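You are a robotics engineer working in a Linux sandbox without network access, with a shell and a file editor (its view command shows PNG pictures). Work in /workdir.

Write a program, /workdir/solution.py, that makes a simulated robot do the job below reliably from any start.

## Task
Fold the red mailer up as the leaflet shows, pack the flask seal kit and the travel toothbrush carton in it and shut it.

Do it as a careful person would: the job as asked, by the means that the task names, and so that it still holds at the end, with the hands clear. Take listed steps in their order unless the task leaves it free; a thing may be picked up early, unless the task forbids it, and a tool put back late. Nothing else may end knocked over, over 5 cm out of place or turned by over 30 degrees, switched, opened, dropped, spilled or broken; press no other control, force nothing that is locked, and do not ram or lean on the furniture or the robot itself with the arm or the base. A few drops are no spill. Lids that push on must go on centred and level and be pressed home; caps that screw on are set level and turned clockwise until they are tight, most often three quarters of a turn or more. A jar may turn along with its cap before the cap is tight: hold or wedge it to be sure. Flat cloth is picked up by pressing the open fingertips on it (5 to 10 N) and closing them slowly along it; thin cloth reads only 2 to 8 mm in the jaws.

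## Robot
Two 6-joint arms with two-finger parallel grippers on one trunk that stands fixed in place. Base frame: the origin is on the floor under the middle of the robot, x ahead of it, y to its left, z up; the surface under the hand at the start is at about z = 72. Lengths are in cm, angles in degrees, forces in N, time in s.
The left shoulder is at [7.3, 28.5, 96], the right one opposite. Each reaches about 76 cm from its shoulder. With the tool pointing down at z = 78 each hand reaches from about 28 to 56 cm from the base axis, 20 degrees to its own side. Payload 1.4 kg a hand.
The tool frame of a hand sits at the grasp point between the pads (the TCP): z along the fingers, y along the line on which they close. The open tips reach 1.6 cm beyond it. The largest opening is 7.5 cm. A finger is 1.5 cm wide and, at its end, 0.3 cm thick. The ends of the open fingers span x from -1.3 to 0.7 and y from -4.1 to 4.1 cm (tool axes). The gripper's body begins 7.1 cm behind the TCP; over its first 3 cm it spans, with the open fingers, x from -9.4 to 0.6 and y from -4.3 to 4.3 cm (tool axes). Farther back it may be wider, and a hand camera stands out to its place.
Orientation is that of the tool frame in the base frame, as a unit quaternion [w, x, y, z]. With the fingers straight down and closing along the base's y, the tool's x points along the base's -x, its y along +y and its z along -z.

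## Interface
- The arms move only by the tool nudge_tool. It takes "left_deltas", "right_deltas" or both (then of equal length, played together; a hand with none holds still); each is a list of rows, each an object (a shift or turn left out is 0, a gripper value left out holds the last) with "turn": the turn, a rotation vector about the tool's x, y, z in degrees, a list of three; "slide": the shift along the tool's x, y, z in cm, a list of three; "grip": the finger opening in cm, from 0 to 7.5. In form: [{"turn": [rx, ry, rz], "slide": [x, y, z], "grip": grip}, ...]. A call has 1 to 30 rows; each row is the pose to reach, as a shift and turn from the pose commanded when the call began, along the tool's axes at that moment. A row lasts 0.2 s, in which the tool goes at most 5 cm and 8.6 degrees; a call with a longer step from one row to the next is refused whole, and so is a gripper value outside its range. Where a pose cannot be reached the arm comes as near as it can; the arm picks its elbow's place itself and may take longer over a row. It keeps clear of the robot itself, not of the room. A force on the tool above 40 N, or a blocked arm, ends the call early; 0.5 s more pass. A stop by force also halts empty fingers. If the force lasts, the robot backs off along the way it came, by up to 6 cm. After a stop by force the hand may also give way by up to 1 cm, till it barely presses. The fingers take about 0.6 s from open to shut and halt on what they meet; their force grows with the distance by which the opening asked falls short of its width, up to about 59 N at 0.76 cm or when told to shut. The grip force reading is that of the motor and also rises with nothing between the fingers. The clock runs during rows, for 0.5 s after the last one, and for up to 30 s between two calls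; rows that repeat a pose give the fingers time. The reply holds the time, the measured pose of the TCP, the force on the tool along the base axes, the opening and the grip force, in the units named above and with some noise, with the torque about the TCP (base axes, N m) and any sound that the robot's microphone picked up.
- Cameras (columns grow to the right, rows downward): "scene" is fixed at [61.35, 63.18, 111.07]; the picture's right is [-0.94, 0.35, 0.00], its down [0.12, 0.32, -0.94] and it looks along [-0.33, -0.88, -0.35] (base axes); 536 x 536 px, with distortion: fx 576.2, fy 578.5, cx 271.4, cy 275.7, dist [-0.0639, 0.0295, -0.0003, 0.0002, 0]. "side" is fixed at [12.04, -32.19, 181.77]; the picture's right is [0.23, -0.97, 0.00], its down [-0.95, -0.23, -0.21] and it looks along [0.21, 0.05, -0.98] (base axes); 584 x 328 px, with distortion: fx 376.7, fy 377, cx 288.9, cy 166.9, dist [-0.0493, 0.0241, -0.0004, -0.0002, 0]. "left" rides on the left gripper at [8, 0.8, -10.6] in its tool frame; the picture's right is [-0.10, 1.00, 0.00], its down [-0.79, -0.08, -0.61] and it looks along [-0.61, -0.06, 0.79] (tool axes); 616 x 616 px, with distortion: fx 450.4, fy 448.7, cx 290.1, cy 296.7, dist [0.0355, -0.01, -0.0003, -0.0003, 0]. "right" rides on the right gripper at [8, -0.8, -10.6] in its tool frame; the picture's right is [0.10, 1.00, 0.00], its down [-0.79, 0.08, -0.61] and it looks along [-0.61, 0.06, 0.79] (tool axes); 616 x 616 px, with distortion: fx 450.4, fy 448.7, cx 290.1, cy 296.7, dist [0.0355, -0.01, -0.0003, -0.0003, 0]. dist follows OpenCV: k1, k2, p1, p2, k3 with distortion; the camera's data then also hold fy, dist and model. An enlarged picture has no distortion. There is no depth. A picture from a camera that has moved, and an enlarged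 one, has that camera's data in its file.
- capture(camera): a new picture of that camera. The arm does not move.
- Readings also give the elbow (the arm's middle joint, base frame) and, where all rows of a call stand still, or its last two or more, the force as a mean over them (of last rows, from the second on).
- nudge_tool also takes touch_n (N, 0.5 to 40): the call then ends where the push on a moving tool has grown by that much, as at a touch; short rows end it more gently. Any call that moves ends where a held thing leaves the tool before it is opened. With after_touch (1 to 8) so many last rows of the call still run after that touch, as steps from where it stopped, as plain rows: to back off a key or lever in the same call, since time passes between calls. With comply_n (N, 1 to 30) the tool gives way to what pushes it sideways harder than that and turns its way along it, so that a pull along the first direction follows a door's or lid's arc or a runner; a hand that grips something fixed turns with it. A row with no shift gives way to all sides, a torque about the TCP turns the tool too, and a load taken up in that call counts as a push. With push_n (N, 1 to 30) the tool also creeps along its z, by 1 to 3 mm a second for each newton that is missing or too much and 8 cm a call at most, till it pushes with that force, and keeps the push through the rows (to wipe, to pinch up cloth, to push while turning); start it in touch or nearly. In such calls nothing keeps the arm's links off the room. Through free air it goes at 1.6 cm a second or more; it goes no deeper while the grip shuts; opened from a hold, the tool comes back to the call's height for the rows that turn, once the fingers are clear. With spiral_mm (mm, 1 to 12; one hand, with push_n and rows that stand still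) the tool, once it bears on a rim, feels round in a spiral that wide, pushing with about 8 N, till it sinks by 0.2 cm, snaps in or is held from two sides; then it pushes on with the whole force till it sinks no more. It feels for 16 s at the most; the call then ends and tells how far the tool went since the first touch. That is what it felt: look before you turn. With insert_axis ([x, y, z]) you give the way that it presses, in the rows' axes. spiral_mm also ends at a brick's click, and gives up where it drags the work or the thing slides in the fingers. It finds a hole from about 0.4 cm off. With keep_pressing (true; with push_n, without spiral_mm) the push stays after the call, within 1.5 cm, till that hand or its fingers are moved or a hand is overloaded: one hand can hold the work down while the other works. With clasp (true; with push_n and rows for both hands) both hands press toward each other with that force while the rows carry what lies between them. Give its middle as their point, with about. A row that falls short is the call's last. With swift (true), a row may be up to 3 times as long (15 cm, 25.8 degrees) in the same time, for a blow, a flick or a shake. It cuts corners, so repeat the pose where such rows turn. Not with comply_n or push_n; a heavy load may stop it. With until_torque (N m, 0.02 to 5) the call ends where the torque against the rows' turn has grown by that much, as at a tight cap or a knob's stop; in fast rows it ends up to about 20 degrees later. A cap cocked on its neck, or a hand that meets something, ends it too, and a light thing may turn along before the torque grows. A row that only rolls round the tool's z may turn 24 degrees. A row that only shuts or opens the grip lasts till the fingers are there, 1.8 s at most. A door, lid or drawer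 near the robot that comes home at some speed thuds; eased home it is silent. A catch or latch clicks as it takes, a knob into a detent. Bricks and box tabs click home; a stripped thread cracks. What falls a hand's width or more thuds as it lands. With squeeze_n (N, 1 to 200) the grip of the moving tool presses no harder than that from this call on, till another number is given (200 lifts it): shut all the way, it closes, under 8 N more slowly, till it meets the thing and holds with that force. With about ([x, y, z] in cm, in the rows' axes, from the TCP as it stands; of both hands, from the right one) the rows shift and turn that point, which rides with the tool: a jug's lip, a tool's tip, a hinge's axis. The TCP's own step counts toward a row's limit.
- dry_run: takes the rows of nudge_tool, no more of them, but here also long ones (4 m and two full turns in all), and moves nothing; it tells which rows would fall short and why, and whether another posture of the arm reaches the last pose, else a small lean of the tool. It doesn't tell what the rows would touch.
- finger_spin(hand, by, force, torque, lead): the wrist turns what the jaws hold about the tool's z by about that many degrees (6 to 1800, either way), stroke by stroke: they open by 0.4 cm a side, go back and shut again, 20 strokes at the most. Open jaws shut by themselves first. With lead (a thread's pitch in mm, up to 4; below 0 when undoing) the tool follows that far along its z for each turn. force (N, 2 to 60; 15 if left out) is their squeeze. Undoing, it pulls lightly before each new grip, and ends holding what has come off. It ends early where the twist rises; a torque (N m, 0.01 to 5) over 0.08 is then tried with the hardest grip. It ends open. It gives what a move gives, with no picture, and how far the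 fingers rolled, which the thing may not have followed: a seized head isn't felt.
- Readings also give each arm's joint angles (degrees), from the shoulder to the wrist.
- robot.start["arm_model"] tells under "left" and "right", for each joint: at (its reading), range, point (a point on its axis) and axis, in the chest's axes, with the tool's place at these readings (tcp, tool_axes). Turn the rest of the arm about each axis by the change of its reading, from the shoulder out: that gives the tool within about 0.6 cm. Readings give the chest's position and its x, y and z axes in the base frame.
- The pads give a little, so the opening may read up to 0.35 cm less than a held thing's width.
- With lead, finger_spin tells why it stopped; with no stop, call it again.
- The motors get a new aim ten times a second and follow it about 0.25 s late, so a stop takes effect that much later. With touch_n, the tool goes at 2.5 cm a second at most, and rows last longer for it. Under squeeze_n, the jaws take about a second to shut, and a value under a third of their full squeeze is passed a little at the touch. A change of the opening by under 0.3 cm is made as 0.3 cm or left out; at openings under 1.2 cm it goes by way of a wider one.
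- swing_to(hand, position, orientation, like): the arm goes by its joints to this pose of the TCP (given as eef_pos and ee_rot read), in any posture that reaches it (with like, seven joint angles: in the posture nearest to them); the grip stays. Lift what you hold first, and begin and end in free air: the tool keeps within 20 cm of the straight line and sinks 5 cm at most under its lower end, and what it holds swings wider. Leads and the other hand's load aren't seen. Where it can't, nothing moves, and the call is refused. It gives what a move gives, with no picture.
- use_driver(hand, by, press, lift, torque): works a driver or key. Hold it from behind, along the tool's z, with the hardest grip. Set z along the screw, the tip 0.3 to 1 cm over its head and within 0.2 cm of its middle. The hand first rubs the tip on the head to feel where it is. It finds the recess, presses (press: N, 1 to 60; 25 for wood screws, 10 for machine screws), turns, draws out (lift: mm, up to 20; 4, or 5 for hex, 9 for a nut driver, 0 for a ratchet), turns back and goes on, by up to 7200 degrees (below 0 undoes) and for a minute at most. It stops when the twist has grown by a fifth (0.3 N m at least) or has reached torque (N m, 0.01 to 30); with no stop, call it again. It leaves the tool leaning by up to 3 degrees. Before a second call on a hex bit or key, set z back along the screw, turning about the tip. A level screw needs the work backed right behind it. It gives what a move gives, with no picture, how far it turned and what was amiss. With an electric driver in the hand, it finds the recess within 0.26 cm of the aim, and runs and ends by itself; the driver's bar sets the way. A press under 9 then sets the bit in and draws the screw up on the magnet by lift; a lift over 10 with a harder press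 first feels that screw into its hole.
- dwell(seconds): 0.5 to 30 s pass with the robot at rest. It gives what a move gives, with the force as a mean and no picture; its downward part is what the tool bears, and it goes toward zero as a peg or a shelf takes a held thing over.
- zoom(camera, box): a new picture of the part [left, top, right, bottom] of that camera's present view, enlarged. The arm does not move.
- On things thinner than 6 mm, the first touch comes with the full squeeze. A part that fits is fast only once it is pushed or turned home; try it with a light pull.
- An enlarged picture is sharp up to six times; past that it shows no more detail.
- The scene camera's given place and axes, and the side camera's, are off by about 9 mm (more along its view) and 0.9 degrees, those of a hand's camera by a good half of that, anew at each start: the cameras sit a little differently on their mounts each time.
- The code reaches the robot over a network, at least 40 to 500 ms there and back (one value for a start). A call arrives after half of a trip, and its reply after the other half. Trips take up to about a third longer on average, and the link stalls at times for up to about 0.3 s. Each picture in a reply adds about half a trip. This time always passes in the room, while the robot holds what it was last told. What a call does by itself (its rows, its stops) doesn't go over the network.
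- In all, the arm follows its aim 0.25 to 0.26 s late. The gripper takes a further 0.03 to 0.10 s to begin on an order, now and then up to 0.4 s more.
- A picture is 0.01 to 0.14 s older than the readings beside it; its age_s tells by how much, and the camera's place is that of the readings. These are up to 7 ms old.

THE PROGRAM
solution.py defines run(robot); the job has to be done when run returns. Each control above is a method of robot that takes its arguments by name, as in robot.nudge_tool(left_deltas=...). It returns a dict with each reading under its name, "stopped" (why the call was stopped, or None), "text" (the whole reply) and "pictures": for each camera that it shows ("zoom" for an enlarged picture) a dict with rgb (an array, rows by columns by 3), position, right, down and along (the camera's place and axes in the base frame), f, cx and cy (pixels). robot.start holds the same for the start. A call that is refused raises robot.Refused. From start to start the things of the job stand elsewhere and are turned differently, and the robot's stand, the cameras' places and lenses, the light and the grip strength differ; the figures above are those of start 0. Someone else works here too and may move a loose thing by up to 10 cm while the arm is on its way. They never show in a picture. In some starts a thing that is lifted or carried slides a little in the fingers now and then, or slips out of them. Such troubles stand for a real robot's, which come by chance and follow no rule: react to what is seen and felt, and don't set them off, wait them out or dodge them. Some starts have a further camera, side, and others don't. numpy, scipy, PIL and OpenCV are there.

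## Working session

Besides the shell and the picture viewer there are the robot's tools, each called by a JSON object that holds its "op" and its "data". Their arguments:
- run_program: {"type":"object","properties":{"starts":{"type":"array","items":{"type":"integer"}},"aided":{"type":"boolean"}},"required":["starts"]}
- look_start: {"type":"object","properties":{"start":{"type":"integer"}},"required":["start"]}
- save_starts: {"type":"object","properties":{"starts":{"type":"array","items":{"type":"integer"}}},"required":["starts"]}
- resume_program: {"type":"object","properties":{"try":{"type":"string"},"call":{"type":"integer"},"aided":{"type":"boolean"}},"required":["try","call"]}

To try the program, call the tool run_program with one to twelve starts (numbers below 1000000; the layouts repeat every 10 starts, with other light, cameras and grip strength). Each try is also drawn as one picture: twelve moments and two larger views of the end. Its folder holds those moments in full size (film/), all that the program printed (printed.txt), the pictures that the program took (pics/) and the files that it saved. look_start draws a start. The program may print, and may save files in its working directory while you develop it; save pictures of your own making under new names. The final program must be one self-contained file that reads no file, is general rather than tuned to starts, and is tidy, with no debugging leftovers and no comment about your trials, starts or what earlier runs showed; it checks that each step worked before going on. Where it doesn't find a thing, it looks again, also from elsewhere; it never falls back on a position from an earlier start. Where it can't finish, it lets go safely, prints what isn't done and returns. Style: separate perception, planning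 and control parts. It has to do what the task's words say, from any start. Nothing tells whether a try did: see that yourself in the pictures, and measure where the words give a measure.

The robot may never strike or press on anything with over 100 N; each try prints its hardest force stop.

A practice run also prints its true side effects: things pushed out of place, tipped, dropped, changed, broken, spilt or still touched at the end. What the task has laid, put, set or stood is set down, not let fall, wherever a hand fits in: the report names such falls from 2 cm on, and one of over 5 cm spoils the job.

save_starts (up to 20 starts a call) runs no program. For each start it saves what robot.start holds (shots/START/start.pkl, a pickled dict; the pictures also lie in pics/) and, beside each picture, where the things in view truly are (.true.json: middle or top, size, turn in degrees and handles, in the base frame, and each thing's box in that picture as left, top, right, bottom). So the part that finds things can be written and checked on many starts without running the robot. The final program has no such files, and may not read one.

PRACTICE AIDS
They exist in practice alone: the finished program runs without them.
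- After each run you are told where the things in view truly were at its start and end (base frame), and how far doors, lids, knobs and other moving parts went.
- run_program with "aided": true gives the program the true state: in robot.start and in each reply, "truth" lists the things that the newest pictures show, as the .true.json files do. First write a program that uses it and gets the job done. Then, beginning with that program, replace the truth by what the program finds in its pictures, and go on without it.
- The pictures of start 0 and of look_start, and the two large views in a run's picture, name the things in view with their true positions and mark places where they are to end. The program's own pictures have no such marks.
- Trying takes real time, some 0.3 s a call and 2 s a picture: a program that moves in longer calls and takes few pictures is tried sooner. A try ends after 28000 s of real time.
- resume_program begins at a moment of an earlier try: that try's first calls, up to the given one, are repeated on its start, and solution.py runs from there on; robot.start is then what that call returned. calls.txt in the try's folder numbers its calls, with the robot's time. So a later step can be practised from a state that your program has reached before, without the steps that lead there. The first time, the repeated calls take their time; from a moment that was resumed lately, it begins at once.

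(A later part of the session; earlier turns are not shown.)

```bash
cd /workdir; cat src/e_plan.py src/f_rig.py src/h_look.py src/i_skills.py
```

```text
# ===========================================================================
# Planning: what the arms must keep clear of, and ways through it
# ===========================================================================

Step = namedtuple('Step', 'pose grip push', defaults=(None, None))


def box_gap(points, centre, size):
    """Distance of points from a box that is square to their axes."""
    return np.linalg.norm(np.maximum(np.abs(points - centre) - np.multiply(size, 0.5), 0), axis=-1)


class Room:
    """The things on the table as last seen."""

    KEEP_OUT = (((0, 0, 75), (34.4, 108, 30)), ((-4, 0, 110), (20, 44, 60)), ((85, -60, 85), (50, 84, 40)))

    def __init__(self):
        self.mailer = None
        self.items = {}
        self.table_x = 32.0

    def gaps(self, points):
        """Distance of the points from each thing."""
        result = {'table': points[..., 2] - TABLE_Z}
        for i, (centre, size) in enumerate(self.KEEP_OUT):
            result['zone%d' % i] = box_gap(points, centre, size)
        for name, item in self.items.items():
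            result[name] = box_gap(apply(inv(item.pose), points), 0, item.size)
        if self.mailer is not None:
            result.update(self.mailer.gaps(points))
        return result

    def clearance(self, arm, T, opening, other=None, skip=()):
        """The least gap between the arm and anything else, at each of the stacked poses T."""
        centres = arm.balls(T, opening)
        least = (np.min([g for name, g in self.gaps(centres).items() if name not in skip], 0) - BALL_RADII).min(-1)
        if other is not None:
            least = np.minimum(least, arms_gap(centres, other.balls(other.pose, other.opening)) - ARMS_APART)
        return least


ARMS_APART = 1.0


def arms_gap(centres, others):
    a, b = centres[..., COARSE, :], others[..., COARSE, :]
    d = np.linalg.norm(a[..., :, None, :] - b[..., None, :, :], axis=-1)
    return (d - BALL_RADII[COARSE, None] - BALL_RADII[COARSE]).min((-1, -2))


COARSE = np.flatnonzero((BALL_RADII > 0.5) | (BALL_DEPTH > 1))
JOINT_REACH = np.array([0.8, 0.8, 0.7, 0.5, 0.4, 0.2])


def plan_transit(room, arm, other, goal, opening, berth=2.0):
    """Poses that lead the arm to the goal through free air, found by two trees that grow in joint space."""
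    kin = arm.kin
    ends = [kin.solve(arm.aim), kin.solve(goal)]
    end_poses = kin.chain(ends)[0]
    end_gaps = room.clearance(arm, end_poses, opening, other)
    least_margin = min(3.0, arm.margin(end_poses).min() - 0.5)

    def length(a, b):
        return np.abs(a - b) @ JOINT_REACH

    def line(a, b, step):
        return np.linspace(a, b, int(length(a, b) / step) + 2)[1:]

    def free(a, b):
        q = line(a, b, 2.0)
        T = kin.chain(q)[0]
        need = np.min([np.minimum(berth, g - 0.25 + 0.08 * length(q, e)) for g, e in zip(end_gaps, ends)], 0)
        return arm.margin(T).min() >= least_margin and (room.clearance(arm, T, opening, other) >= need).all()

    def search():
        rng = np.random.default_rng(0)
        trees = [[[ends[0]]], [[ends[1]]]]
        for k in range(600):
            mine, theirs = trees[k % 2], trees[1 - k % 2]
            if k < 8:
                target = kin.solve(shifted(end_poses[k % 2], (6, 12, 20, 28)[k // 2] * unit((-(k // 4) / 2, 0, 1))))
            else:
                target = ends[0] + rng.uniform(-0.1, 1.1, 6) * (ends[1] - ends[0]) + rng.normal(0, 22, 6)
            branch = min(mine, key=lambda path: length(path[-1], target))
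            target = branch[-1] + (target - branch[-1]) * min(1, 40 / (length(branch[-1], target) + 1e-6))
            if not free(branch[-1], target):
                continue
            mine.append(branch + [target])
            for far in sorted(theirs, key=lambda path: length(path[-1], target))[:3]:
                if free(target, far[-1]):
                    return (mine[-1] + far[::-1])[::1 - 2 * (k % 2)]
        raise Trouble('no free way for the %s arm' % arm.name)

    path = ends if free(*ends) else search()
    i = 0
    while i < len(path) - 2:
        j = next(j for j in range(len(path) - 1, i, -1) if j == i + 1 or free(path[i], path[j]))
        path, i = path[:i + 1] + path[j:], i + 1
    return list(kin.chain(np.concatenate([line(a, b, 5.0) for a, b in zip(path, path[1:])]))[0][:-1]) + [goal]


# ===========================================================================
# Control
# ===========================================================================

class Rig:
    """Plays true poses on the two soft arms."""

    ROW_TIME = 0.2

    def __init__(self, robot, room):
        self.robot, self.room = robot, room
        self.left, self.right = Arm('left', robot.start), Arm('right', robot.start)
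        self.arms = (self.left, self.right)
        self.adrift = set(self.arms)
        self.clicks = 0

    def other(self, arm):
        return self.left if arm is self.right else self.right

    def on_side(self, side):
        return self.right if side > 0 else self.left

    def call(self, control, **arguments):
        try:
            reply = getattr(self.robot, control)(**arguments)
        except self.robot.Refused as refusal:
            raise Trouble('%s was refused: %s' % (control, refusal))
        if 'left_eef_pos' in reply:
            for arm in self.arms:
                arm.read(reply)
        self.clicks += 'click' in str(reply.get('heard'))
        return reply

    def wait(self, seconds):
        self.call('dwell', seconds=seconds)

    def picture(self, camera):
        return Picture(self.call('capture', camera=camera)['pictures'][camera], self.arms, camera)

    def _rows(self, paths, speed, turn):
        """The steps of each arm, cut into rows that the arms play together."""
        rows = {arm: [Step(arm.aim, None, arm.push)] for arm in paths}
        for steps in zip(*paths.values()):
            legs, count = {}, 1
            for arm, step in zip(paths, steps):
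                last = rows[arm][-1]
                step = step if isinstance(step, Step) else Step(step)
                step = step._replace(push=last.push if step.push is None else np.asarray(step.push, float))
                distance, angle = gap(last.pose, step.pose)
                count = max(count, distance / speed / self.ROW_TIME, angle / turn / self.ROW_TIME,
                            np.linalg.norm(step.push - last.push) / 2.5)
                legs[arm] = last, step
            count = math.ceil(count - 1e-6)
            for arm, (last, step) in legs.items():
                rows[arm] += [Step(blend(last.pose, step.pose, s, arm.point), step.grip,
                                   last.push + s * (step.push - last.push)) for s in np.arange(1, count + 1) / count]
        return {arm: steps[1:] for arm, steps in rows.items()}

    def _send(self, rows, options):
        """One call; returns the reply. Any stop makes the robot forget what both arms were told."""
        arguments, orders = dict(options), {}
        for arm, steps in rows.items():
            deltas = arguments[arm.name + '_deltas'] = []
            for step in steps:
                orders[arm] = step, arm.order(step.pose, step.push)
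                D = inv(arm.sent) @ orders[arm][1]
                deltas.append({'slide': D[:3, 3].tolist(), 'turn': rotvec(D[:3, :3]).tolist()})
                if step.grip is not None:
                    deltas[-1]['grip'] = arm.grip = float(np.clip(step.grip, 0, FULL_OPEN))
        reply = self.call('nudge_tool', **arguments)
        for arm, (step, order) in orders.items():
            arm.sent, arm.aim, arm.push = order, step.pose, step.push
        return reply['stopped'] or ('out of reach' if 'out of reach' in reply['text'] else None)

    def play(self, paths, speed=12.0, turn=30.0, hold=0, slips=2, **options):
        """Lead one or both arms through their steps; card may slip in the fingers, any other stop is trouble."""
        rows = {arm: steps + steps[-1:] * hold for arm, steps in self._rows(paths, speed, turn).items()}
        for first in range(0, len(rows[next(iter(rows))]), 30):
            stop = self._send({arm: steps[first:first + 30] for arm, steps in rows.items()}, options)
            if not stop:
                continue
            waiting = {arm: [Step(arm.aim, None, arm.push)] for arm in self.arms if arm not in rows}
            for arm in self.arms:
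                arm.forget_aim()
                self.adrift.add(arm)
            row = re.search(r'row (\d+).*left the tool', stop)
            if not (row and slips):
                raise Trouble('the move ended early: %s' % stop)
            if waiting:
                self.play(waiting, slips=0)
            rest = {arm: steps[first + int(row.group(1)) - 1:] for arm, steps in rows.items()}
            return self.play(rest, speed, turn, 1, slips - 1, **options)

    def move(self, arm, *steps, **options):
        self.play({arm: steps}, **options)

    def settle(self, arm, T, tolerance=0.1, tries=3):
        """Bring the working point to its place in T; returns how far the aim had to lead it."""
        lead = np.zeros(3)
        self.move(arm, T, hold=1)
        for _ in range(tries):
            miss = apply(T, arm.point) - apply(arm.pose, arm.point)
            if np.linalg.norm(miss) < tolerance:
                break
            lead += 0.8 * miss
            self.move(arm, shifted(T, lead), hold=1)
        return lead

    def track(self, arm, steps, lead=(0, 0, 0), limit=2.5, tolerance=0.3, **options):
        """Go through the steps one by one, leading the aim by what the working point has been falling short."""
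        lead = np.array(lead, float)
        for step in steps:
            for _ in range(3):
                self.move(arm, step._replace(pose=shifted(step.pose, lead)), hold=1, **options)
                miss = apply(step.pose, arm.point) - apply(arm.pose, arm.point)
                lead += 0.7 * miss
                lead *= limit / max(limit, np.linalg.norm(lead))
                if np.linalg.norm(miss) < tolerance:
                    break
        return lead

    def _anchor(self, arm):
        """Tell the arm an absolute pose, so that what it was last told is known again."""
        order = arm.order(arm.aim, arm.push)
        x, y, z, w = Rotation.from_matrix(order[:3, :3]).as_quat()
        self.call('swing_to', hand=arm.name, position=order[:3, 3].tolist(), orientation=[w, x, y, z],
                  like=np.insert(arm.q, 2, 0).tolist())
        arm.sent = order
        self.adrift.discard(arm)

    def go(self, arm, goal, grip=None, speed=18.0, hold=0):
        """Take the hand to a pose through free air; the fingers shut at the outset, and open once there is room."""
        if arm.margin(goal) < 0:
            raise Trouble('a pose is out of the %s arm\'s reach' % arm.name)
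        way = plan_transit(self.room, arm, self.other(arm), goal, arm.opening)
        grips = [grip] * len(way)
        if grip is not None and grip > arm.opening + 0.3:
            tight = np.flatnonzero(self.room.clearance(arm, np.array([arm.aim] + way), grip)[:-1] < 1)
            wait = tight[-1] + 1 if len(tight) else 0
            way, grips, hold = way + [goal], ([None] * wait + grips + [grip])[:len(way) + 1], max(hold, 2)
        self.move(arm, *[Step(T, g, (0, 0, 0)) for T, g in zip(way, grips)], speed=speed, turn=36.0, hold=hold)
        if arm in self.adrift:
            self._anchor(arm)

    def park(self, arm):
        """Take a hand out of the other's way."""
        goal = placed(hand(0, 0, 180), TIP, (32, arm.side * 34, 90))
        if gap(arm.aim, goal)[0] > 1:
            self.go(arm, goal)


class Lookout:
    """Takes the hands' cameras to where they can see, and keeps the room up to date."""

    SEARCH_SPOTS = [(x, y) for y in (22, -22, 42, -44, 0) for x in (36, 53)]

    def __init__(self, rig):
        self.rig, self.room = rig, rig.room
        self.fixed = [name for name in ('side', 'scene') if name in rig.robot.start['pictures']]

    def view(self, arm, target, distance, source):
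        goal = plan_view(self.room, arm, self.rig.other(arm), np.asarray(target, float), distance, source)
        self.rig.go(arm, goal, FULL_OPEN, hold=2)
        return self.rig.picture(arm.name)

    def view_spot(self, x, y, distance):
        """A picture of a spot on the table from above, by the nearer hand."""
        arm = self.rig.left if y > 0 else self.rig.right
        back = arm.kin.point[0, :2] - (x, y)
        if abs(y) < 20:
            self.rig.park(self.rig.other(arm))
        return self.view(arm, (x, y, TABLE_Z), distance, (*(back / 110), 1))

    def find_blank(self, pictures):
        for spots in ([], [(42, 12), (42, -12)], self.SEARCH_SPOTS):
            pictures = pictures + [self.view_spot(x, y, 40) for x, y in spots]
            box, score = search_mailer(Mailer(43, 0, 0), pictures, (18, 30, 175), (3, 3, 10))
            if score > 0.6:
                self.room.mailer, _ = search_mailer(box, pictures, (3, 3, 8), (1, 1, 2))
                return
        raise Trouble('the blank is nowhere to be seen')

    def survey(self):
        """Find the things roughly, then use the flat blank to learn how far the arms' readings are off."""
        rig, room = self.rig, self.room
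        pictures = [Picture(data, rig.arms, name) for name, data in rig.robot.start['pictures'].items()]
        for article in (KIT, CARTON):
            for _, item in self._candidates(article, pictures)[:1]:
                room.items[article] = item
        self.find_blank(pictures)
        for seed in range(3):
            sightings = []
            for arm in rig.arms:
                rig.park(rig.other(arm))
                for T in plan_sightings(room, arm, rig.other(arm), 11, seed):
                    rig.go(arm, T, FULL_OPEN, hold=2)
                    sightings.append(sight_blank(rig.picture(arm.name), room.mailer))
            sightings = [s for s in sightings if s]
            if sightings:
                errors, box, misses = calibrate(rig.arms, sightings, room.mailer)
                if all(sum(s.arm is arm and m < 3 for s, m in zip(sightings, misses)) >= 8 for arm in rig.arms):
                    break
            self.find_blank([rig.picture(name) for name in self.fixed + ['left', 'right']])
        else:
            raise Trouble('the cameras do not agree about the blank')
        for arm in rig.arms:
            arm.recalibrate(errors[arm])
        room.mailer = box
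        room.table_x = min(room.table_x, max(apply(box.pose, OUTLINE)[:, 0].min() + 2, 25.0))

    @staticmethod
    def _candidates(article, pictures):
        return sorted((found for p in pictures for found in search_item(article, p)), key=lambda found: -found[0])

    def item(self, article):
        """Look closely at where an article lies on the table; search for it if it is no longer there."""
        def leads():
            if article in self.room.items:
                yield self.room.items[article].pose[:2, 3]
            for _, item in self._candidates(article, [self.rig.picture(name) for name in self.fixed])[:3]:
                yield item.pose[:2, 3]
            yield from self.SEARCH_SPOTS

        for spot in leads():
            for _ in range(3):
                found = self._candidates(article, [self.view_spot(*spot, 27)])
                if not found:
                    break
                score, item = found[0]
                if score > 0.7 and np.linalg.norm(item.pose[:2, 3] - spot) < 5:
                    self.room.items[article] = item
                    return item
                spot = item.pose[:2, 3]
        raise Trouble('the %s is nowhere to be seen on the table' % article.name)

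    def still_there(self, arm, article):
        """Whether the article shows under the hand that hovers over it, and nowhere beside that place."""
        picture, item = self.rig.picture(arm.name), self.room.items[article]
        expected = grown(picture.paint([outline_of(item, picture)]), 0.7 * picture.scale(item.pose[:3, 3]))
        hue = opened(picture.hues[article.hue], 2)
        return (hue & expected).sum() > 0.93 * hue.sum() + 300

    def _track(self, pictures, doubts):
        box, area = track_mailer(self.room.mailer, pictures, doubts)
        return box, area

    def mailer(self, **doubts):
        """Look at the mailer with both hands, which must be free."""
        for back, aside in ((0.15, 0.6), (0.55, 0.45)):
            target = apply(self.room.mailer.pose, (0, 2, 2))
            pictures = [self.view(arm, target, 37, (-back, arm.side * aside, 0.8)) for arm in self.rig.arms]
            self.room.mailer, area = self._track(pictures, doubts)
            if area < 4 * GOOD_FIT:
                return self.room.mailer
        raise Trouble('the mailer does not look as it should')

    def glance(self, **doubts):
        """Follow the mailer from where the hands are."""
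        box, area = self._track([self.rig.picture(arm.name) for arm in self.rig.arms], doubts)
        if area < 4 * GOOD_FIT:
            self.room.mailer = box
        return self.room.mailer


def hold_down(rig, arm, flank, posture, place, force=20.0):
    """Press the mailer to the table with the shut fingers."""
    T = flank.rest(posture, place)
    arm.point = TIP
    rig.go(arm, shifted(T, 2.5 * UP), 0.0)
    lead = rig.settle(arm, shifted(T, 0.6 * UP), 0.15, 2)
    rig.move(arm, Step(shifted(T, lead), None, -force * UP), hold=1)


def let_go(rig, arm, way=0.5):
    """Stop pressing, lift the fingers, and draw them back."""
    up = shifted(arm.aim, 2 * UP)
    rig.move(arm, Step(arm.aim, None, (0, 0, 0)), up, shifted(up, -way * up[:3, 2]))


def grip_card(rig, arm, T, squeeze):
    """Take a panel by its faces."""
    arm.point = TIP
    rig.go(arm, shifted(T, -4.5 * T[:3, 2]), 3.8)
    rig.settle(arm, T, 0.2, 1)
    rig.move(arm, Step(arm.aim, 0.0), hold=4, squeeze_n=squeeze)
    if not 0.08 < arm.opening < 0.8:
        raise Trouble('the fingers have missed the card')


def release_card(rig, arm):
    rig.move(arm, Step(arm.aim, None, (0, 0, 0)), hold=1)
    rig.move(arm, Step(arm.aim, 3.5), hold=2, squeeze_n=200)
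    rig.move(arm, shifted(arm.aim, -5 * arm.aim[:3, 2]))


def back_off(rig):
    """Let go of whatever the hands touch, and draw them out along their fingers."""
    for arm in rig.arms:
        arm.load = NO_LOAD
        if rig.room.clearance(arm, arm.pose, arm.opening) < 2:
            grip = arm.opening + 1.5 if arm.opening > 0.08 else None
            for step in (Step(arm.pose, grip, (0, 0, 0)), shifted(arm.pose, 1.5 * UP - 6 * arm.pose[:3, 2])):
                try:
                    rig.move(arm, step, hold=2, speed=6, squeeze_n=200)
                except Trouble:
                    continue


def pry(rig, arm, crease, lever, top):
    """Push on an edge that lies flat, toward a crease, and lift it by friction so that the crease takes a set."""
    opening, force = 2.5, 10.0
    arm.point = crease.pad(opening)

    def at(angle, radius):
        return crease.rest(9, radius * cosd(angle), radius * sind(angle), opening)

    rig.go(arm, shifted(at(0, lever + 1.8), 2.5 * UP), opening)
    lead = rig.settle(arm, shifted(at(0, lever + 1.6), 0.6 * UP), 0.15, 2)
    rig.move(arm, Step(shifted(at(0, lever + 1.5), lead), None, -2 * UP),
             Step(at(0, lever), None, -force * crease.out - 2 * UP), hold=2, speed=4)
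    rig.move(arm, *[Step(at(a, lever), None, 1.5 * crease.radial(a + 90) - force * crease.radial(a))
                    for a in np.linspace(0, top, 16)[1:]], speed=4.5, hold=1)
    reached, _ = crease.polar(apply(arm.pose, arm.point))
    rig.move(arm, Step(at(reached, lever + 2.2), None, (0, 0, 0)), speed=5)


def scoop(rig, arm, crease, lever, height):
    """Slide the shut fingers under a panel's raised edge."""
    arm.point = TIP
    rig.go(arm, crease.rest(50, lever + 2.2, 2), 0.0)
    lead = rig.settle(arm, crease.rest(50, lever + 1, 0.5), 0.2, 1)
    rig.move(arm, *[shifted(crease.rest(50, r, height), lead) for r in (lever, lever - 1.5)], speed=5, hold=1)


def sweep(rig, arm, crease, start, top, radius, leans, wait=0):
    """Bend a wall from behind, well past where it is to stay, and let it spring back."""
    def at(angle, force):
        return Step(crease.behind(np.interp(angle, (45, 110), leans), angle, radius), None,
                    force * crease.radial(angle + 90))

    rig.move(arm, *[at(a, 4.5) for a in np.linspace(start, top, 12)], speed=6, hold=2)
    if wait:
        rig.wait(wait)
    rig.move(arm, *[at(a, 0) for a in np.linspace(top, 0.5 * top, 7)[1:]], speed=8)
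    rig.move(arm, shifted(arm.aim, 3 * crease.out + UP))


def fold_in(rig, arm, flank, at, start, top, force):
    """Bend an ear or a wing from outside; `at(angle, force, off)` gives the fingertip's step."""
    arm.point = TIP
    T = at(start, 0, 1.1).pose
    rig.go(arm, shifted(T, flank.vector(3.2, 0, 0.8)), 0.0)
    rig.settle(arm, T, 0.2, 1)
    rig.move(arm, *[at(a, force, 0) for a in np.linspace(start, top, 14)], speed=6, hold=2)
    rig.wait(8)
    rig.move(arm, *[at(a, 0, 0) for a in np.linspace(top, 62, 6)[1:]], speed=8)
    rig.move(arm, shifted(arm.aim, flank.vector(3, 0, 1)))
```

```bash
cd /workdir; cat src/g_moves.py dev/z_dev.py
```

```text
GAZE = np.array([-0.36, 0.0, 0.933])


def gazing(arm, R, target, distance):
    """Poses with axes R from which the camera has the target in the clear part of its picture, above the fingers."""
    return placed(R, arm.mount[:3, 3] + distance * GAZE, target)


def plan_view(room, arm, other, target, distance, source):
    """An easy pose from which the hand's camera sees the target, from about the direction `source`."""
    R = np.array([hand(x, y, camera) for x in range(-60, 31, 15) for y in range(-60, 61, 15)
                  for camera in range(0, 360, 30)])
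    T = np.concatenate([gazing(arm, R, target, distance * k) for k in (1.0, 0.85)])
    off = np.degrees(np.arccos(np.clip(-(T[:, :3, :3] @ GAZE) @ unit(source), -1, 1)))
    travel = np.abs(arm.kin.solve(T) - arm.q) @ JOINT_REACH
    cost = off + 0.04 * travel + 2 * np.maximum(18 - arm.margin(T), 0) + np.repeat((0, 8), len(R))
    best = np.argsort(cost)[:150]
    usable = (arm.margin(T[best]) > 6) & (room.clearance(arm, T[best], FULL_OPEN, other) > 3)
    if not usable.any():
        raise Trouble('the %s hand finds no place to look from' % arm.name)
    return T[best[usable][0]]


def plan_sightings(room, arm, other, count, seed):
    """Poses that show the flat blank to the hand's camera, and that between them tell the most about the arm."""
    rng, box = np.random.default_rng(seed), room.mailer
    rim = np.concatenate([RIMS[name][0] for name in PANELS])[::4]
    rim = apply(box.pose, rim[(np.abs(rim[:, 0]) > 10.5) | (np.abs(rim[:, 1] - 5.3) > 16.5)])
    T = np.array([gazing(arm, hand(rng.uniform(-50, 15), arm.side * rng.uniform(-15, 58), rng.uniform(0, 360)),
                         apply(box.pose, (rng.uniform(-12, 12), rng.uniform(-8, 18), 0)), rng.uniform(23, 36))
                  for _ in range(1500)])
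    seen = apply(inv(arm.camera(T)), rim)
    across, down = np.moveaxis(seen[..., :2] / np.maximum(seen[..., 2:], 1), -1, 0)
    clear = (np.abs(across) < 0.55) & (down > -0.58) & (down < np.where(np.abs(across) < 0.2, 0.3, -0.15))
    T = T[(clear.mean(1) > 0.25) & (arm.margin(T) > 10)]
    T = T[room.clearance(arm, T, FULL_OPEN, other) > 5.5]
    if len(T) < count:
        raise Trouble('the %s hand cannot get a view of the blank' % arm.name)

    q = arm.kin.solve(T)
    cameras = [e.true_pose(q) @ arm.mount @ e.mount
               for e in (Errors(arm.kin, v) for v in np.vstack([0 * Errors.SPREAD, 0.1 * np.diag(Errors.SPREAD)]))]
    J = np.stack([np.hstack([(C - cameras[0])[:, :3, 3] / 0.006, rotvec((C @ inv(cameras[0]))[:, :3, :3]) / 0.012])
                  for C in cameras[1:]], -1)
    gains, known, chosen = J.swapaxes(1, 2) @ J, np.eye(J.shape[-1]), []
    for _ in range(count):
        worth = np.linalg.slogdet(known + gains)[1]
        worth[chosen] = 0
        chosen.append(int(worth.argmax()))
        known += gains[chosen[-1]]
    tour, last = [], arm.q
    while chosen:
        tour.append(min(chosen, key=lambda i: np.abs(q[i] - last) @ JOINT_REACH))
        chosen.remove(tour[-1])
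        last = q[tour[-1]]
    return T[tour]


class Flank:
    """The mailer's frame for work on its right (+1) or left (-1) side: u runs outward on that side."""

    def __init__(self, box, side):
        self.pose, self.side = box.pose, side
        self.letter = 'R' if side > 0 else 'L'

    def vector(self, u, v, w):
        return self.pose[:3, :3] @ (self.side * u, v, w)

    def point(self, u, v, w):
        return self.pose[:3, 3] + self.vector(u, v, w)

    def axes(self, lean_u, lean_v, camera):
        return self.pose[:3, :3] @ hand(self.side * lean_u, lean_v, 90 + self.side * (camera - 90))

    def tip(self, posture, place, point=TIP):
        return placed(self.axes(*posture), point, self.point(*place))

    def rest(self, posture, place, opening=0.0, point=TIP):
        return resting(self.axes(*posture), opening, point, self.point(*place))


def pad_point(R, opening, outward):
    """The end of the pad of the finger that lies toward `outward`."""
    return TIP + (0, np.sign(R[:, 1] @ outward) * opening / 2, 0)


def swept(angle, radius, offset=0.0):
    """[out, up] from a crease to a point `offset` behind a panel that is bent by the angle."""
    return (radius * cosd(angle) + offset * sind(angle), radius * sind(angle) - offset * cosd(angle))


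def easy_axes(arm, point):
    """Fingers down, the camera toward the arm's shoulder, and the wrist leant that way as far as the reach needs."""
    back = arm.kin.point[0, :2] - point[:2]
    lean = np.interp(np.linalg.norm(back), (45, 64), (0, 32)) * unit(back)
    return hand(*lean, bearing(*back))


Nook = namedtuple('Nook', 'place outward')


def _nook_pairs():
    """Inner corners of the blank's outline that face each other, so that two fingertips can hold it between them."""
    pairs = []
    for s in (1, -1):
        front = Nook(np.array([-14.85 * s, -5.9, 0]), unit((-s, -1, 0)))
        back = Nook(np.array([14.85 * s, 5.9, 0]), unit((s, 1, 0)))
        flap = Nook(np.array([8.9 * s, 21.45, 0]), unit((s, 0.75, 0)))
        notch = Nook(np.array([0, -11.05, 0]), unit((0, -1, 0)))
        for pair in ((front, back), (front, flap), (notch, flap)):
            pairs += [pair, pair[::-1]]
    return pairs


NOOK_PAIRS = _nook_pairs()


def plan_drag(room, arms, goal):
    """Two fingertips in nooks of the flat blank take it toward the goal, as far as they can in one stroke.

    Returns the blank's poses and, for each arm, its nook and its poses.
    """
    box = room.mailer
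    shift, turn = np.subtract(goal[:2], (box.x, box.y)), wrap(goal[2] - box.yaw)
    count = int(max(np.linalg.norm(shift) / 1.5, abs(turn) / 4)) + 2
    way = [box.at(*((box.x, box.y) + min(1.0, 1.8 * s) * shift), box.yaw + s * turn)
           for s in np.linspace(0, 1, count)]
    options = []
    for nooks in NOOK_PAIRS:
        strokes, ease = {}, np.full(count, 25.0)
        for arm, nook in zip(arms, nooks):
            points = np.array([apply(b.pose, nook.place) for b in way])
            poses = np.array([resting(easy_axes(arm, p), 0.0, TIP, p) for p in points])
            strokes[arm] = nook, poses
            ease = np.minimum(ease, np.where(points[:, 0] > room.table_x + 1, arm.margin(poses), 0))
        ease = np.minimum(ease, 2 * arms_gap(*[arm.balls(strokes[arm][1], 0.0) for arm in arms]))
        reached = count if ease.min() > 8 else int((ease > 8).argmin())
        if reached > 1:
            options.append((reached, ease[:reached].min(),
                            {arm: (nook, poses[:reached]) for arm, (nook, poses) in strokes.items()}))
    if not options:
        raise Trouble('the blank lies where the two hands cannot take hold of it')
    reached, _, strokes = max(options, key=lambda option: option[:2])
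    return way[:reached], strokes


def item_grasps(item):
    """Tool poses, in the item's frame, that take it across its width."""
    return [resting(hand(lean, tilt, camera), item.size[1], TIP, (0, 0, 0.35 - item.size[2] / 2))
            for camera in (0, 180) for lean in (0, -15, 15, -30, 30) for tilt in (0, -8, 8)]


def is_aside(item, box):
    """Whether an item lies clear of all the folding."""
    ends = apply(item.pose, np.outer((-0.5, 0.5), item.size * (1, 0, 0)))
    return (np.abs(ends[:, 1]).min() - item.size[1] / 2 > 38
            and np.linalg.norm(ends[:, :2] - (box.x, box.y), axis=1).min() - item.size[1] / 2 > 28)


def parking_places(room, item):
    """Free places for an item at its end of the table; `room` is without that item."""
    side = 1 if item.pose[1, 3] > room.mailer.y else -1
    places = [Item(shifted(on_table(x, side * y, yaw), item.size[2] / 2 * UP), item.size)
              for y in (42, 45, 49) for x in (42, 49, 36) for yaw in (0, 180)]
    return [place.pose for place in places
            if is_aside(place, room.mailer) and place.pose[0, 3] - item.size[0] / 2 > room.table_x
            and all(gap(place.pose, other.pose)[0] > 12 for other in room.items.values())]


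def plan_carry(room, arms, start, grasps, goals, opening):
    """The arm, grasp and goal with which a thing is moved most easily; `room` is without that thing."""
    options = []
    for arm in arms:
        for grasp in grasps:
            T = np.array([start] + list(goals)) @ grasp
            ease = np.minimum(arm.margin(T), arm.margin(shifted(T, 5 * UP))).clip(max=25)
            ease = np.minimum(ease, 30 * room.clearance(arm, T, opening, skip=['table']))
            upright = 0.1 * np.degrees(np.arccos(-grasp[2, 2]))
            options += [(min(ease[0], e) - upright - 0.3 * i, arm, grasp, goals[i]) for i, e in enumerate(ease[1:])]
    return max(options, key=lambda option: option[0])


class Crease:
    """A point on a crease that lies on the table, and the way in which its panel sticks out from there."""

    def __init__(self, flank, place, out, camera, tilt=0.0):
        self.origin, self.out = flank.point(*place, CARD / 2), flank.vector(*out, 0)
        self.along = flank.vector(abs(out[1]), abs(out[0]), 0)
        self._axes = lambda lean: flank.axes(*(lean * np.array(out) + tilt * np.abs(out[::-1])), camera)

    def radial(self, angle):
        return cosd(angle) * self.out + sind(angle) * UP

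    def point(self, angle, radius, behind=0.0):
        return self.origin + radius * self.radial(angle) - behind * self.radial(angle + 90)

    def polar(self, point):
        d = point - self.origin
        return bearing(d @ self.out, d[2]), np.hypot(d @ self.out, d[2])

    def tip(self, lean, out, up):
        return placed(self._axes(lean), TIP, self.origin + out * self.out + (up - CARD / 2) * UP)

    def rest(self, lean, out, up, opening=0.0):
        """Like tip, but `up` is the height of the lowest fingertip and `out` that of the outer finger's pad."""
        R = self._axes(lean)
        return resting(R, opening, self.pad(opening), self.origin + out * self.out + (up - CARD / 2) * UP)

    def pad(self, opening):
        return TIP + (0, np.sign(self._axes(0)[:, 1] @ self.out) * opening / 2, 0)

    def behind(self, lean, angle, radius, offset=0.5):
        """The shut fingers' tip against the outside of the panel."""
        return placed(self._axes(lean), TIP, self.point(angle, radius, offset))


def against(box, panel, spot, R, opening=0.0, point=TIP):
    """The pose with axes R that has `point` over a spot of a panel and that finger just touching its outside."""
    F = box.frames()[panel]
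    T = placed(R, point, apply(F, (*spot, 0)))
    P, radii = apply(inv(F) @ T, finger_centres(opening)), BALL_RADII[:FINGERS]
    normals, offsets = HULLS[panel]
    beside = np.maximum((P[:, :2] @ normals.T - offsets).max(1), 0)
    over = (beside < radii) & (finger_centres(opening)[:, 1] * point[1] >= 0)
    return shifted(T, -(P[over, 2] + np.sqrt(radii[over] ** 2 - beside[over] ** 2)).max() * F[:3, 2])


def pushing(box, panel, spot, R, force=0.0, off=0.0, opening=0.0, point=TIP):
    """The step in which a fingertip pushes on the outside of a panel, or stands `off` from it."""
    normal = box.frames()[panel][:3, 2]
    return Step(shifted(against(box, panel, spot, R, opening, point), -off * normal), opening, force * normal)


def between(x, table):
    """The row of a table {x: values} at x."""
    return [np.interp(x, list(table), column) for column in np.transpose(list(table.values()))]


def face_grasp(box, panel, spot, lean, camera):
    """The pose, in the mailer's frame, that takes a panel by its faces from beyond its far edge."""
    F = panel_frames(box.angles)[panel]
    R = F[:3, :3] @ rot((1, 0, 0), -90 * np.sign(spot[1])) @ hand(lean, 0, camera)
    return placed(R, TIP, apply(F, (*spot, CARD / 2)))


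def wall_grasp(box, u, lean, camera):
    return face_grasp(box, 'front', (u, -8.85), lean, camera)


def astride(box, R, opening, u):
    """The pose with axes R that has one fingertip on the lid and the other on the tuck flap."""
    frames, across = box.frames(), box.pose[:3, 0]
    tips = finger_centres(opening)[BALL_DEPTH[:FINGERS] > 1] @ R.T
    ahead = (tips - tips.mean(0)) @ R[:, 1] * (R[:, 1] @ box.pose[:3, 1]) < 0
    faces = [(frames['flap'], tips[ahead]), (frames['lid'], tips[~ahead])]
    offsets = [F[:3, 2] @ F[:3, 3] - (finger @ F[:3, 2]).max() - 0.17 for F, finger in faces]
    offsets.append(u + across @ (box.pose[:3, 3] - R @ TIP))
    return pose(R, np.linalg.solve([F[:3, 2] for F, _ in faces] + [across], offsets))


def plan_turn(room, arms, goal):
    """One hand on the front wall takes the mailer toward the goal, as far as it can.

    Returns the arm, its grasp in the mailer's frame, and the mailer's poses.
    """
    box, end = room.mailer, on_table(*goal)
    count = int(max(gap(box.pose, end)[0] / 2.5, gap(box.pose, end)[1] / 8)) + 2
    poses = np.array([blend(box.pose, end, s) for s in np.linspace(0, 1, count)])
    options = []
    for arm, u, lean, camera in itertools.product(arms, (-6, -3.5, 3.5, 6), (-30, -15, 0, 15, 30), (0, 180)):
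        grasp = wall_grasp(box, u, lean, camera)
        ease = arm.margin(poses @ grasp).clip(max=25)
        if ease[:2].min() < 6:
            continue
        centres = arm.balls(poses @ grasp, 3.0)
        own = box.gaps(apply(box.pose @ inv(poses), centres))
        gaps = [g for name, g in own.items() if not name.startswith('front')]
        gaps += [g for name, g in room.gaps(centres).items() if name not in own]
        ease = np.minimum(ease, 12 * (np.min(gaps, 0) - BALL_RADII).min(-1))
        reached = count if ease.min() > 6 else int((ease > 6).argmin())
        if reached > 1:
            options.append((reached, ease[:reached].min() - 0.1 * abs(lean) - 0.3 * abs(u), arm, grasp))
    if not options:
        raise Trouble('the mailer stands where no hand can take hold of it')
    reached, _, arm, grasp = max(options, key=lambda option: option[:2])
    return arm, grasp, poses[:reached]


# ---- development harness: logs truth beside the estimates, and saves what each look had
import pickle, time, traceback, sys
def log(*a):
    s = ' '.join(str(np.round(x, 2).tolist()) if isinstance(x, (np.ndarray, float, tuple)) else str(x) for x in a)
    with open('log.txt', 'a') as f: f.write(s + '\n')
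NAMES = {'front wall':'front','back wall':'back','lid':'lid','tuck flap':'flap'}
for _s,_l in (('left','L'),('right','R')):
    for _a,_b in (('front ear','front_ear'),('back ear','back_ear'),('outer wall','outer'),('wall top','top'),('inner wall','inner'),('lid wing','wing')): NAMES[_s+' '+_a]=_b+_l
def short(n): return n.replace('front_ear','fe').replace('back_ear','be').replace('outer','o').replace('inner','i').replace('top','t').replace('wing','w')
def where(): return ' '.join('%s:%d' % (f.name, f.lineno) for f in traceback.extract_tb(sys.exc_info()[2])[-4:])
def caller(): return next((f.name for f in traceback.extract_stack()[::-1] if f.name.startswith('_') and f.name not in ('_track', '_send', '_anchor')), '')
DEV = dict(n=0, base=0, truth={}, fresh={}, looks=[], gauge=np.eye(4), t=0)
class DevRig(Rig):
    def call(s, control, **kw):
        DEV['n'] += 1
        r = Rig.call(s, control, **kw); DEV['t'] = r.get('t', DEV['t'])
        if control in ('capture', 'zoom'):
            fresh = {t['name']: t for t in r.get('truth') or []}; DEV['truth'].update(fresh); DEV['last'] = fresh
        for l in r['text'].split('\n'):
            if l and not l.startswith(('t:','left_','right_','chest','taken')) and 'joints allow' not in l and 'times; it has' not in l: log('>>', DEV['n'], caller(), l[:200])
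        if r.get('stopped'): log('stopped', r['stopped'][:200])
        return r
    def picture(s, camera):
        p = Rig.picture(s, camera); p.truth = DEV['last']
        p.record = dict(camera=camera, n=DEV['n'], truth=p.truth, arms=[(a.name, a.errors.values, a.pose, a.opening) for a in s.arms])
        return p
    def play(s, paths, *args, **kw):
        Rig.play(s, paths, *args, **kw)
        g = arms_gap(*[a.balls(a.aim, a.opening) for a in s.arms])
        if g < 1.5: log('   !! arms gap', float(g), caller())
        if DEV.get('verbose') and s.room.mailer is not None and 'go' not in [f.name for f in traceback.extract_stack()[-4:]]:
            B = s.room.mailer.pose
            for a in paths: log('     ', DEV['n'], a.name[0], 'at', np.round(apply(inv(B) @ a.pose, a.point), 1), 'aim', np.round(apply(inv(B) @ a.aim, a.point), 1), 'F', np.round(a.force @ B[:3, :3]).astype(int), 'o', a.opening)
def true_state(seen):
    ang = {NAMES.get(n[11:], n): t['now'] for n, t in seen.items() if 'now' in t and n.startswith('red mailer')}
    t = seen.get('red mailer')
    return (None if t is None else DEV['gauge'] @ on_table(*t['centre'][:2], t['yaw'])), ang, (t or {}).get('tilt')
class DevLookout(Lookout):
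    def survey(s):
        Lookout.survey(s)
        t = DEV['truth'].get('red mailer'); b = s.room.mailer
        if t: DEV['gauge'] = b.pose @ inv(on_table(*t['centre'][:2], t['yaw'])); log('blank', b.x, b.y, b.yaw, 'true', t['centre'], t['yaw'])
        for a in s.rig.arms: log('cal', a.name, a.errors.values)
    def item(s, article):
        it = Lookout.item(s, article); t = DEV['truth'].get(article.name)
        if t: log('#%d' % DEV['n'], article.hue, it.pose[:2, 3], 'err', it.pose[:2, 3] - apply(DEV['gauge'], t['centre'])[:2], '%.0f' % (wrap(2 * (bearing(*it.pose[:2, 0]) - t['yaw'] - bearing(*DEV['gauge'][:2, 0]))) / 2), it.size)
        return it
    def still_there(s, arm, article):
        r = Lookout.still_there(s, arm, article)
        if not r: log('   NOT still there', DEV['n'])
        return r
    def _track(s, pictures, doubts):
        e = s.room.mailer; t0 = time.time(); box, area = Lookout._track(s, pictures, doubts)
        seen = {}
        for p in pictures: seen.update(p.truth)
        P, ang, tilt = true_state(seen); txt = ''
        if P is not None:
            D = inv(P) @ box.pose; txt = 'err(%.2f %.2f %.1f)%s' % (D[0, 3], D[1, 3], bearing(D[0, 0], D[1, 0]), ' tilt%d' % tilt if tilt else '')
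        show = [k for k in PANELS if k in ang and (k in doubts or abs(box.angles[k] - ang[k]) > 3.5)]
        log('#%d' % DEV['n'], caller(), 'box %.1f %.1f %.0f' % (box.x, box.y, box.yaw), txt, 'mis%.1f' % area, ' '.join('%s=%.0f/%.0f' % (short(k), box.angles[k], ang[k]) for k in show))
        DEV['looks'].append(dict(pictures=[p.record for p in pictures], expected=(e.x, e.y, e.yaw, e.angles), doubts=doubts, gauge=DEV['gauge'], got=(box.x, box.y, box.yaw, box.angles), caller=caller()))
        pickle.dump(DEV['looks'], open('looks.pkl', 'wb'))
        return box, area
_calibrate = calibrate
def calibrate(arms, sightings, box):
    r = _calibrate(arms, sightings, box); log('sightings', len(sightings), 'misses', np.round(r[2], 1)); return r
class DevJob(Job):
    def until(s, done, action, tries=3, **doubts):
        def logged(attempt):
            name = getattr(action, 'func', action).__name__; s.save()
            log('==', name, [getattr(a, 'hue', a) for a in getattr(action, 'args', ())], attempt, 'call', DEV['n'], 't', DEV['t'])
            DEV['verbose'] = name in VERBOSE
            try: action(attempt)
            except Trouble as e: log('TROUBLE', e, where()); raise
            finally: DEV['verbose'] = False
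        Job.until(s, done, logged, tries, **doubts)
    def save(s):
        b = s.box
        DEV.setdefault('states', {})[DEV['n']] = dict(box=(b.x, b.y, b.yaw, b.angles), items={k.hue: tuple(v) for k, v in s.room.items.items()}, table_x=s.room.table_x, latched=set(s.latched), packed=[tuple(i) for i in s.packed], errors=[a.errors.values for a in s.rig.arms], gauge=DEV['gauge'])
        pickle.dump(DEV['states'], open('states.pkl', 'wb'))
def run(robot):
    first = 0
    if RESUME:
        folder, call, first, start = RESUME
        import glob
        st = pickle.load(open(glob.glob('/workdir/runs/%s/**/start.pkl' % folder, recursive=True)[0], 'rb'))
        states = pickle.load(open(glob.glob('/workdir/runs/%s/**/states.pkl' % folder, recursive=True)[0], 'rb'))
        S = states[min(k for k in states if k >= call)]
        now = robot.start; robot.start = st
    job = DevJob(robot, DevRig, DevLookout)
    pickle.dump({k: v for k, v in robot.start.items()}, open('start.pkl', 'wb'))
    if RESUME:
        DEV['n'] = call; DEV['gauge'] = S['gauge']; job.room.mailer = Mailer(*S['box']); job.room.table_x = S['table_x']; job.latched = S['latched']; job.packed = [Item(*i) for i in S['packed']]
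        job.room.items = {a: Item(*S['items'][a.hue]) for a in (KIT, CARTON) if a.hue in S['items']}
        for a, v in zip(job.rig.arms, S['errors']): a.errors = Errors(a.kin, v); a.read(now); a.forget_aim()
    for name, step in job.steps()[first:LAST]:
        try: step()
        except Trouble as e:
            log('FAILED', name, e, where()); back_off(job.rig); return
    job.save(); log('DONE call', DEV['n'], 't', DEV['t'])
```

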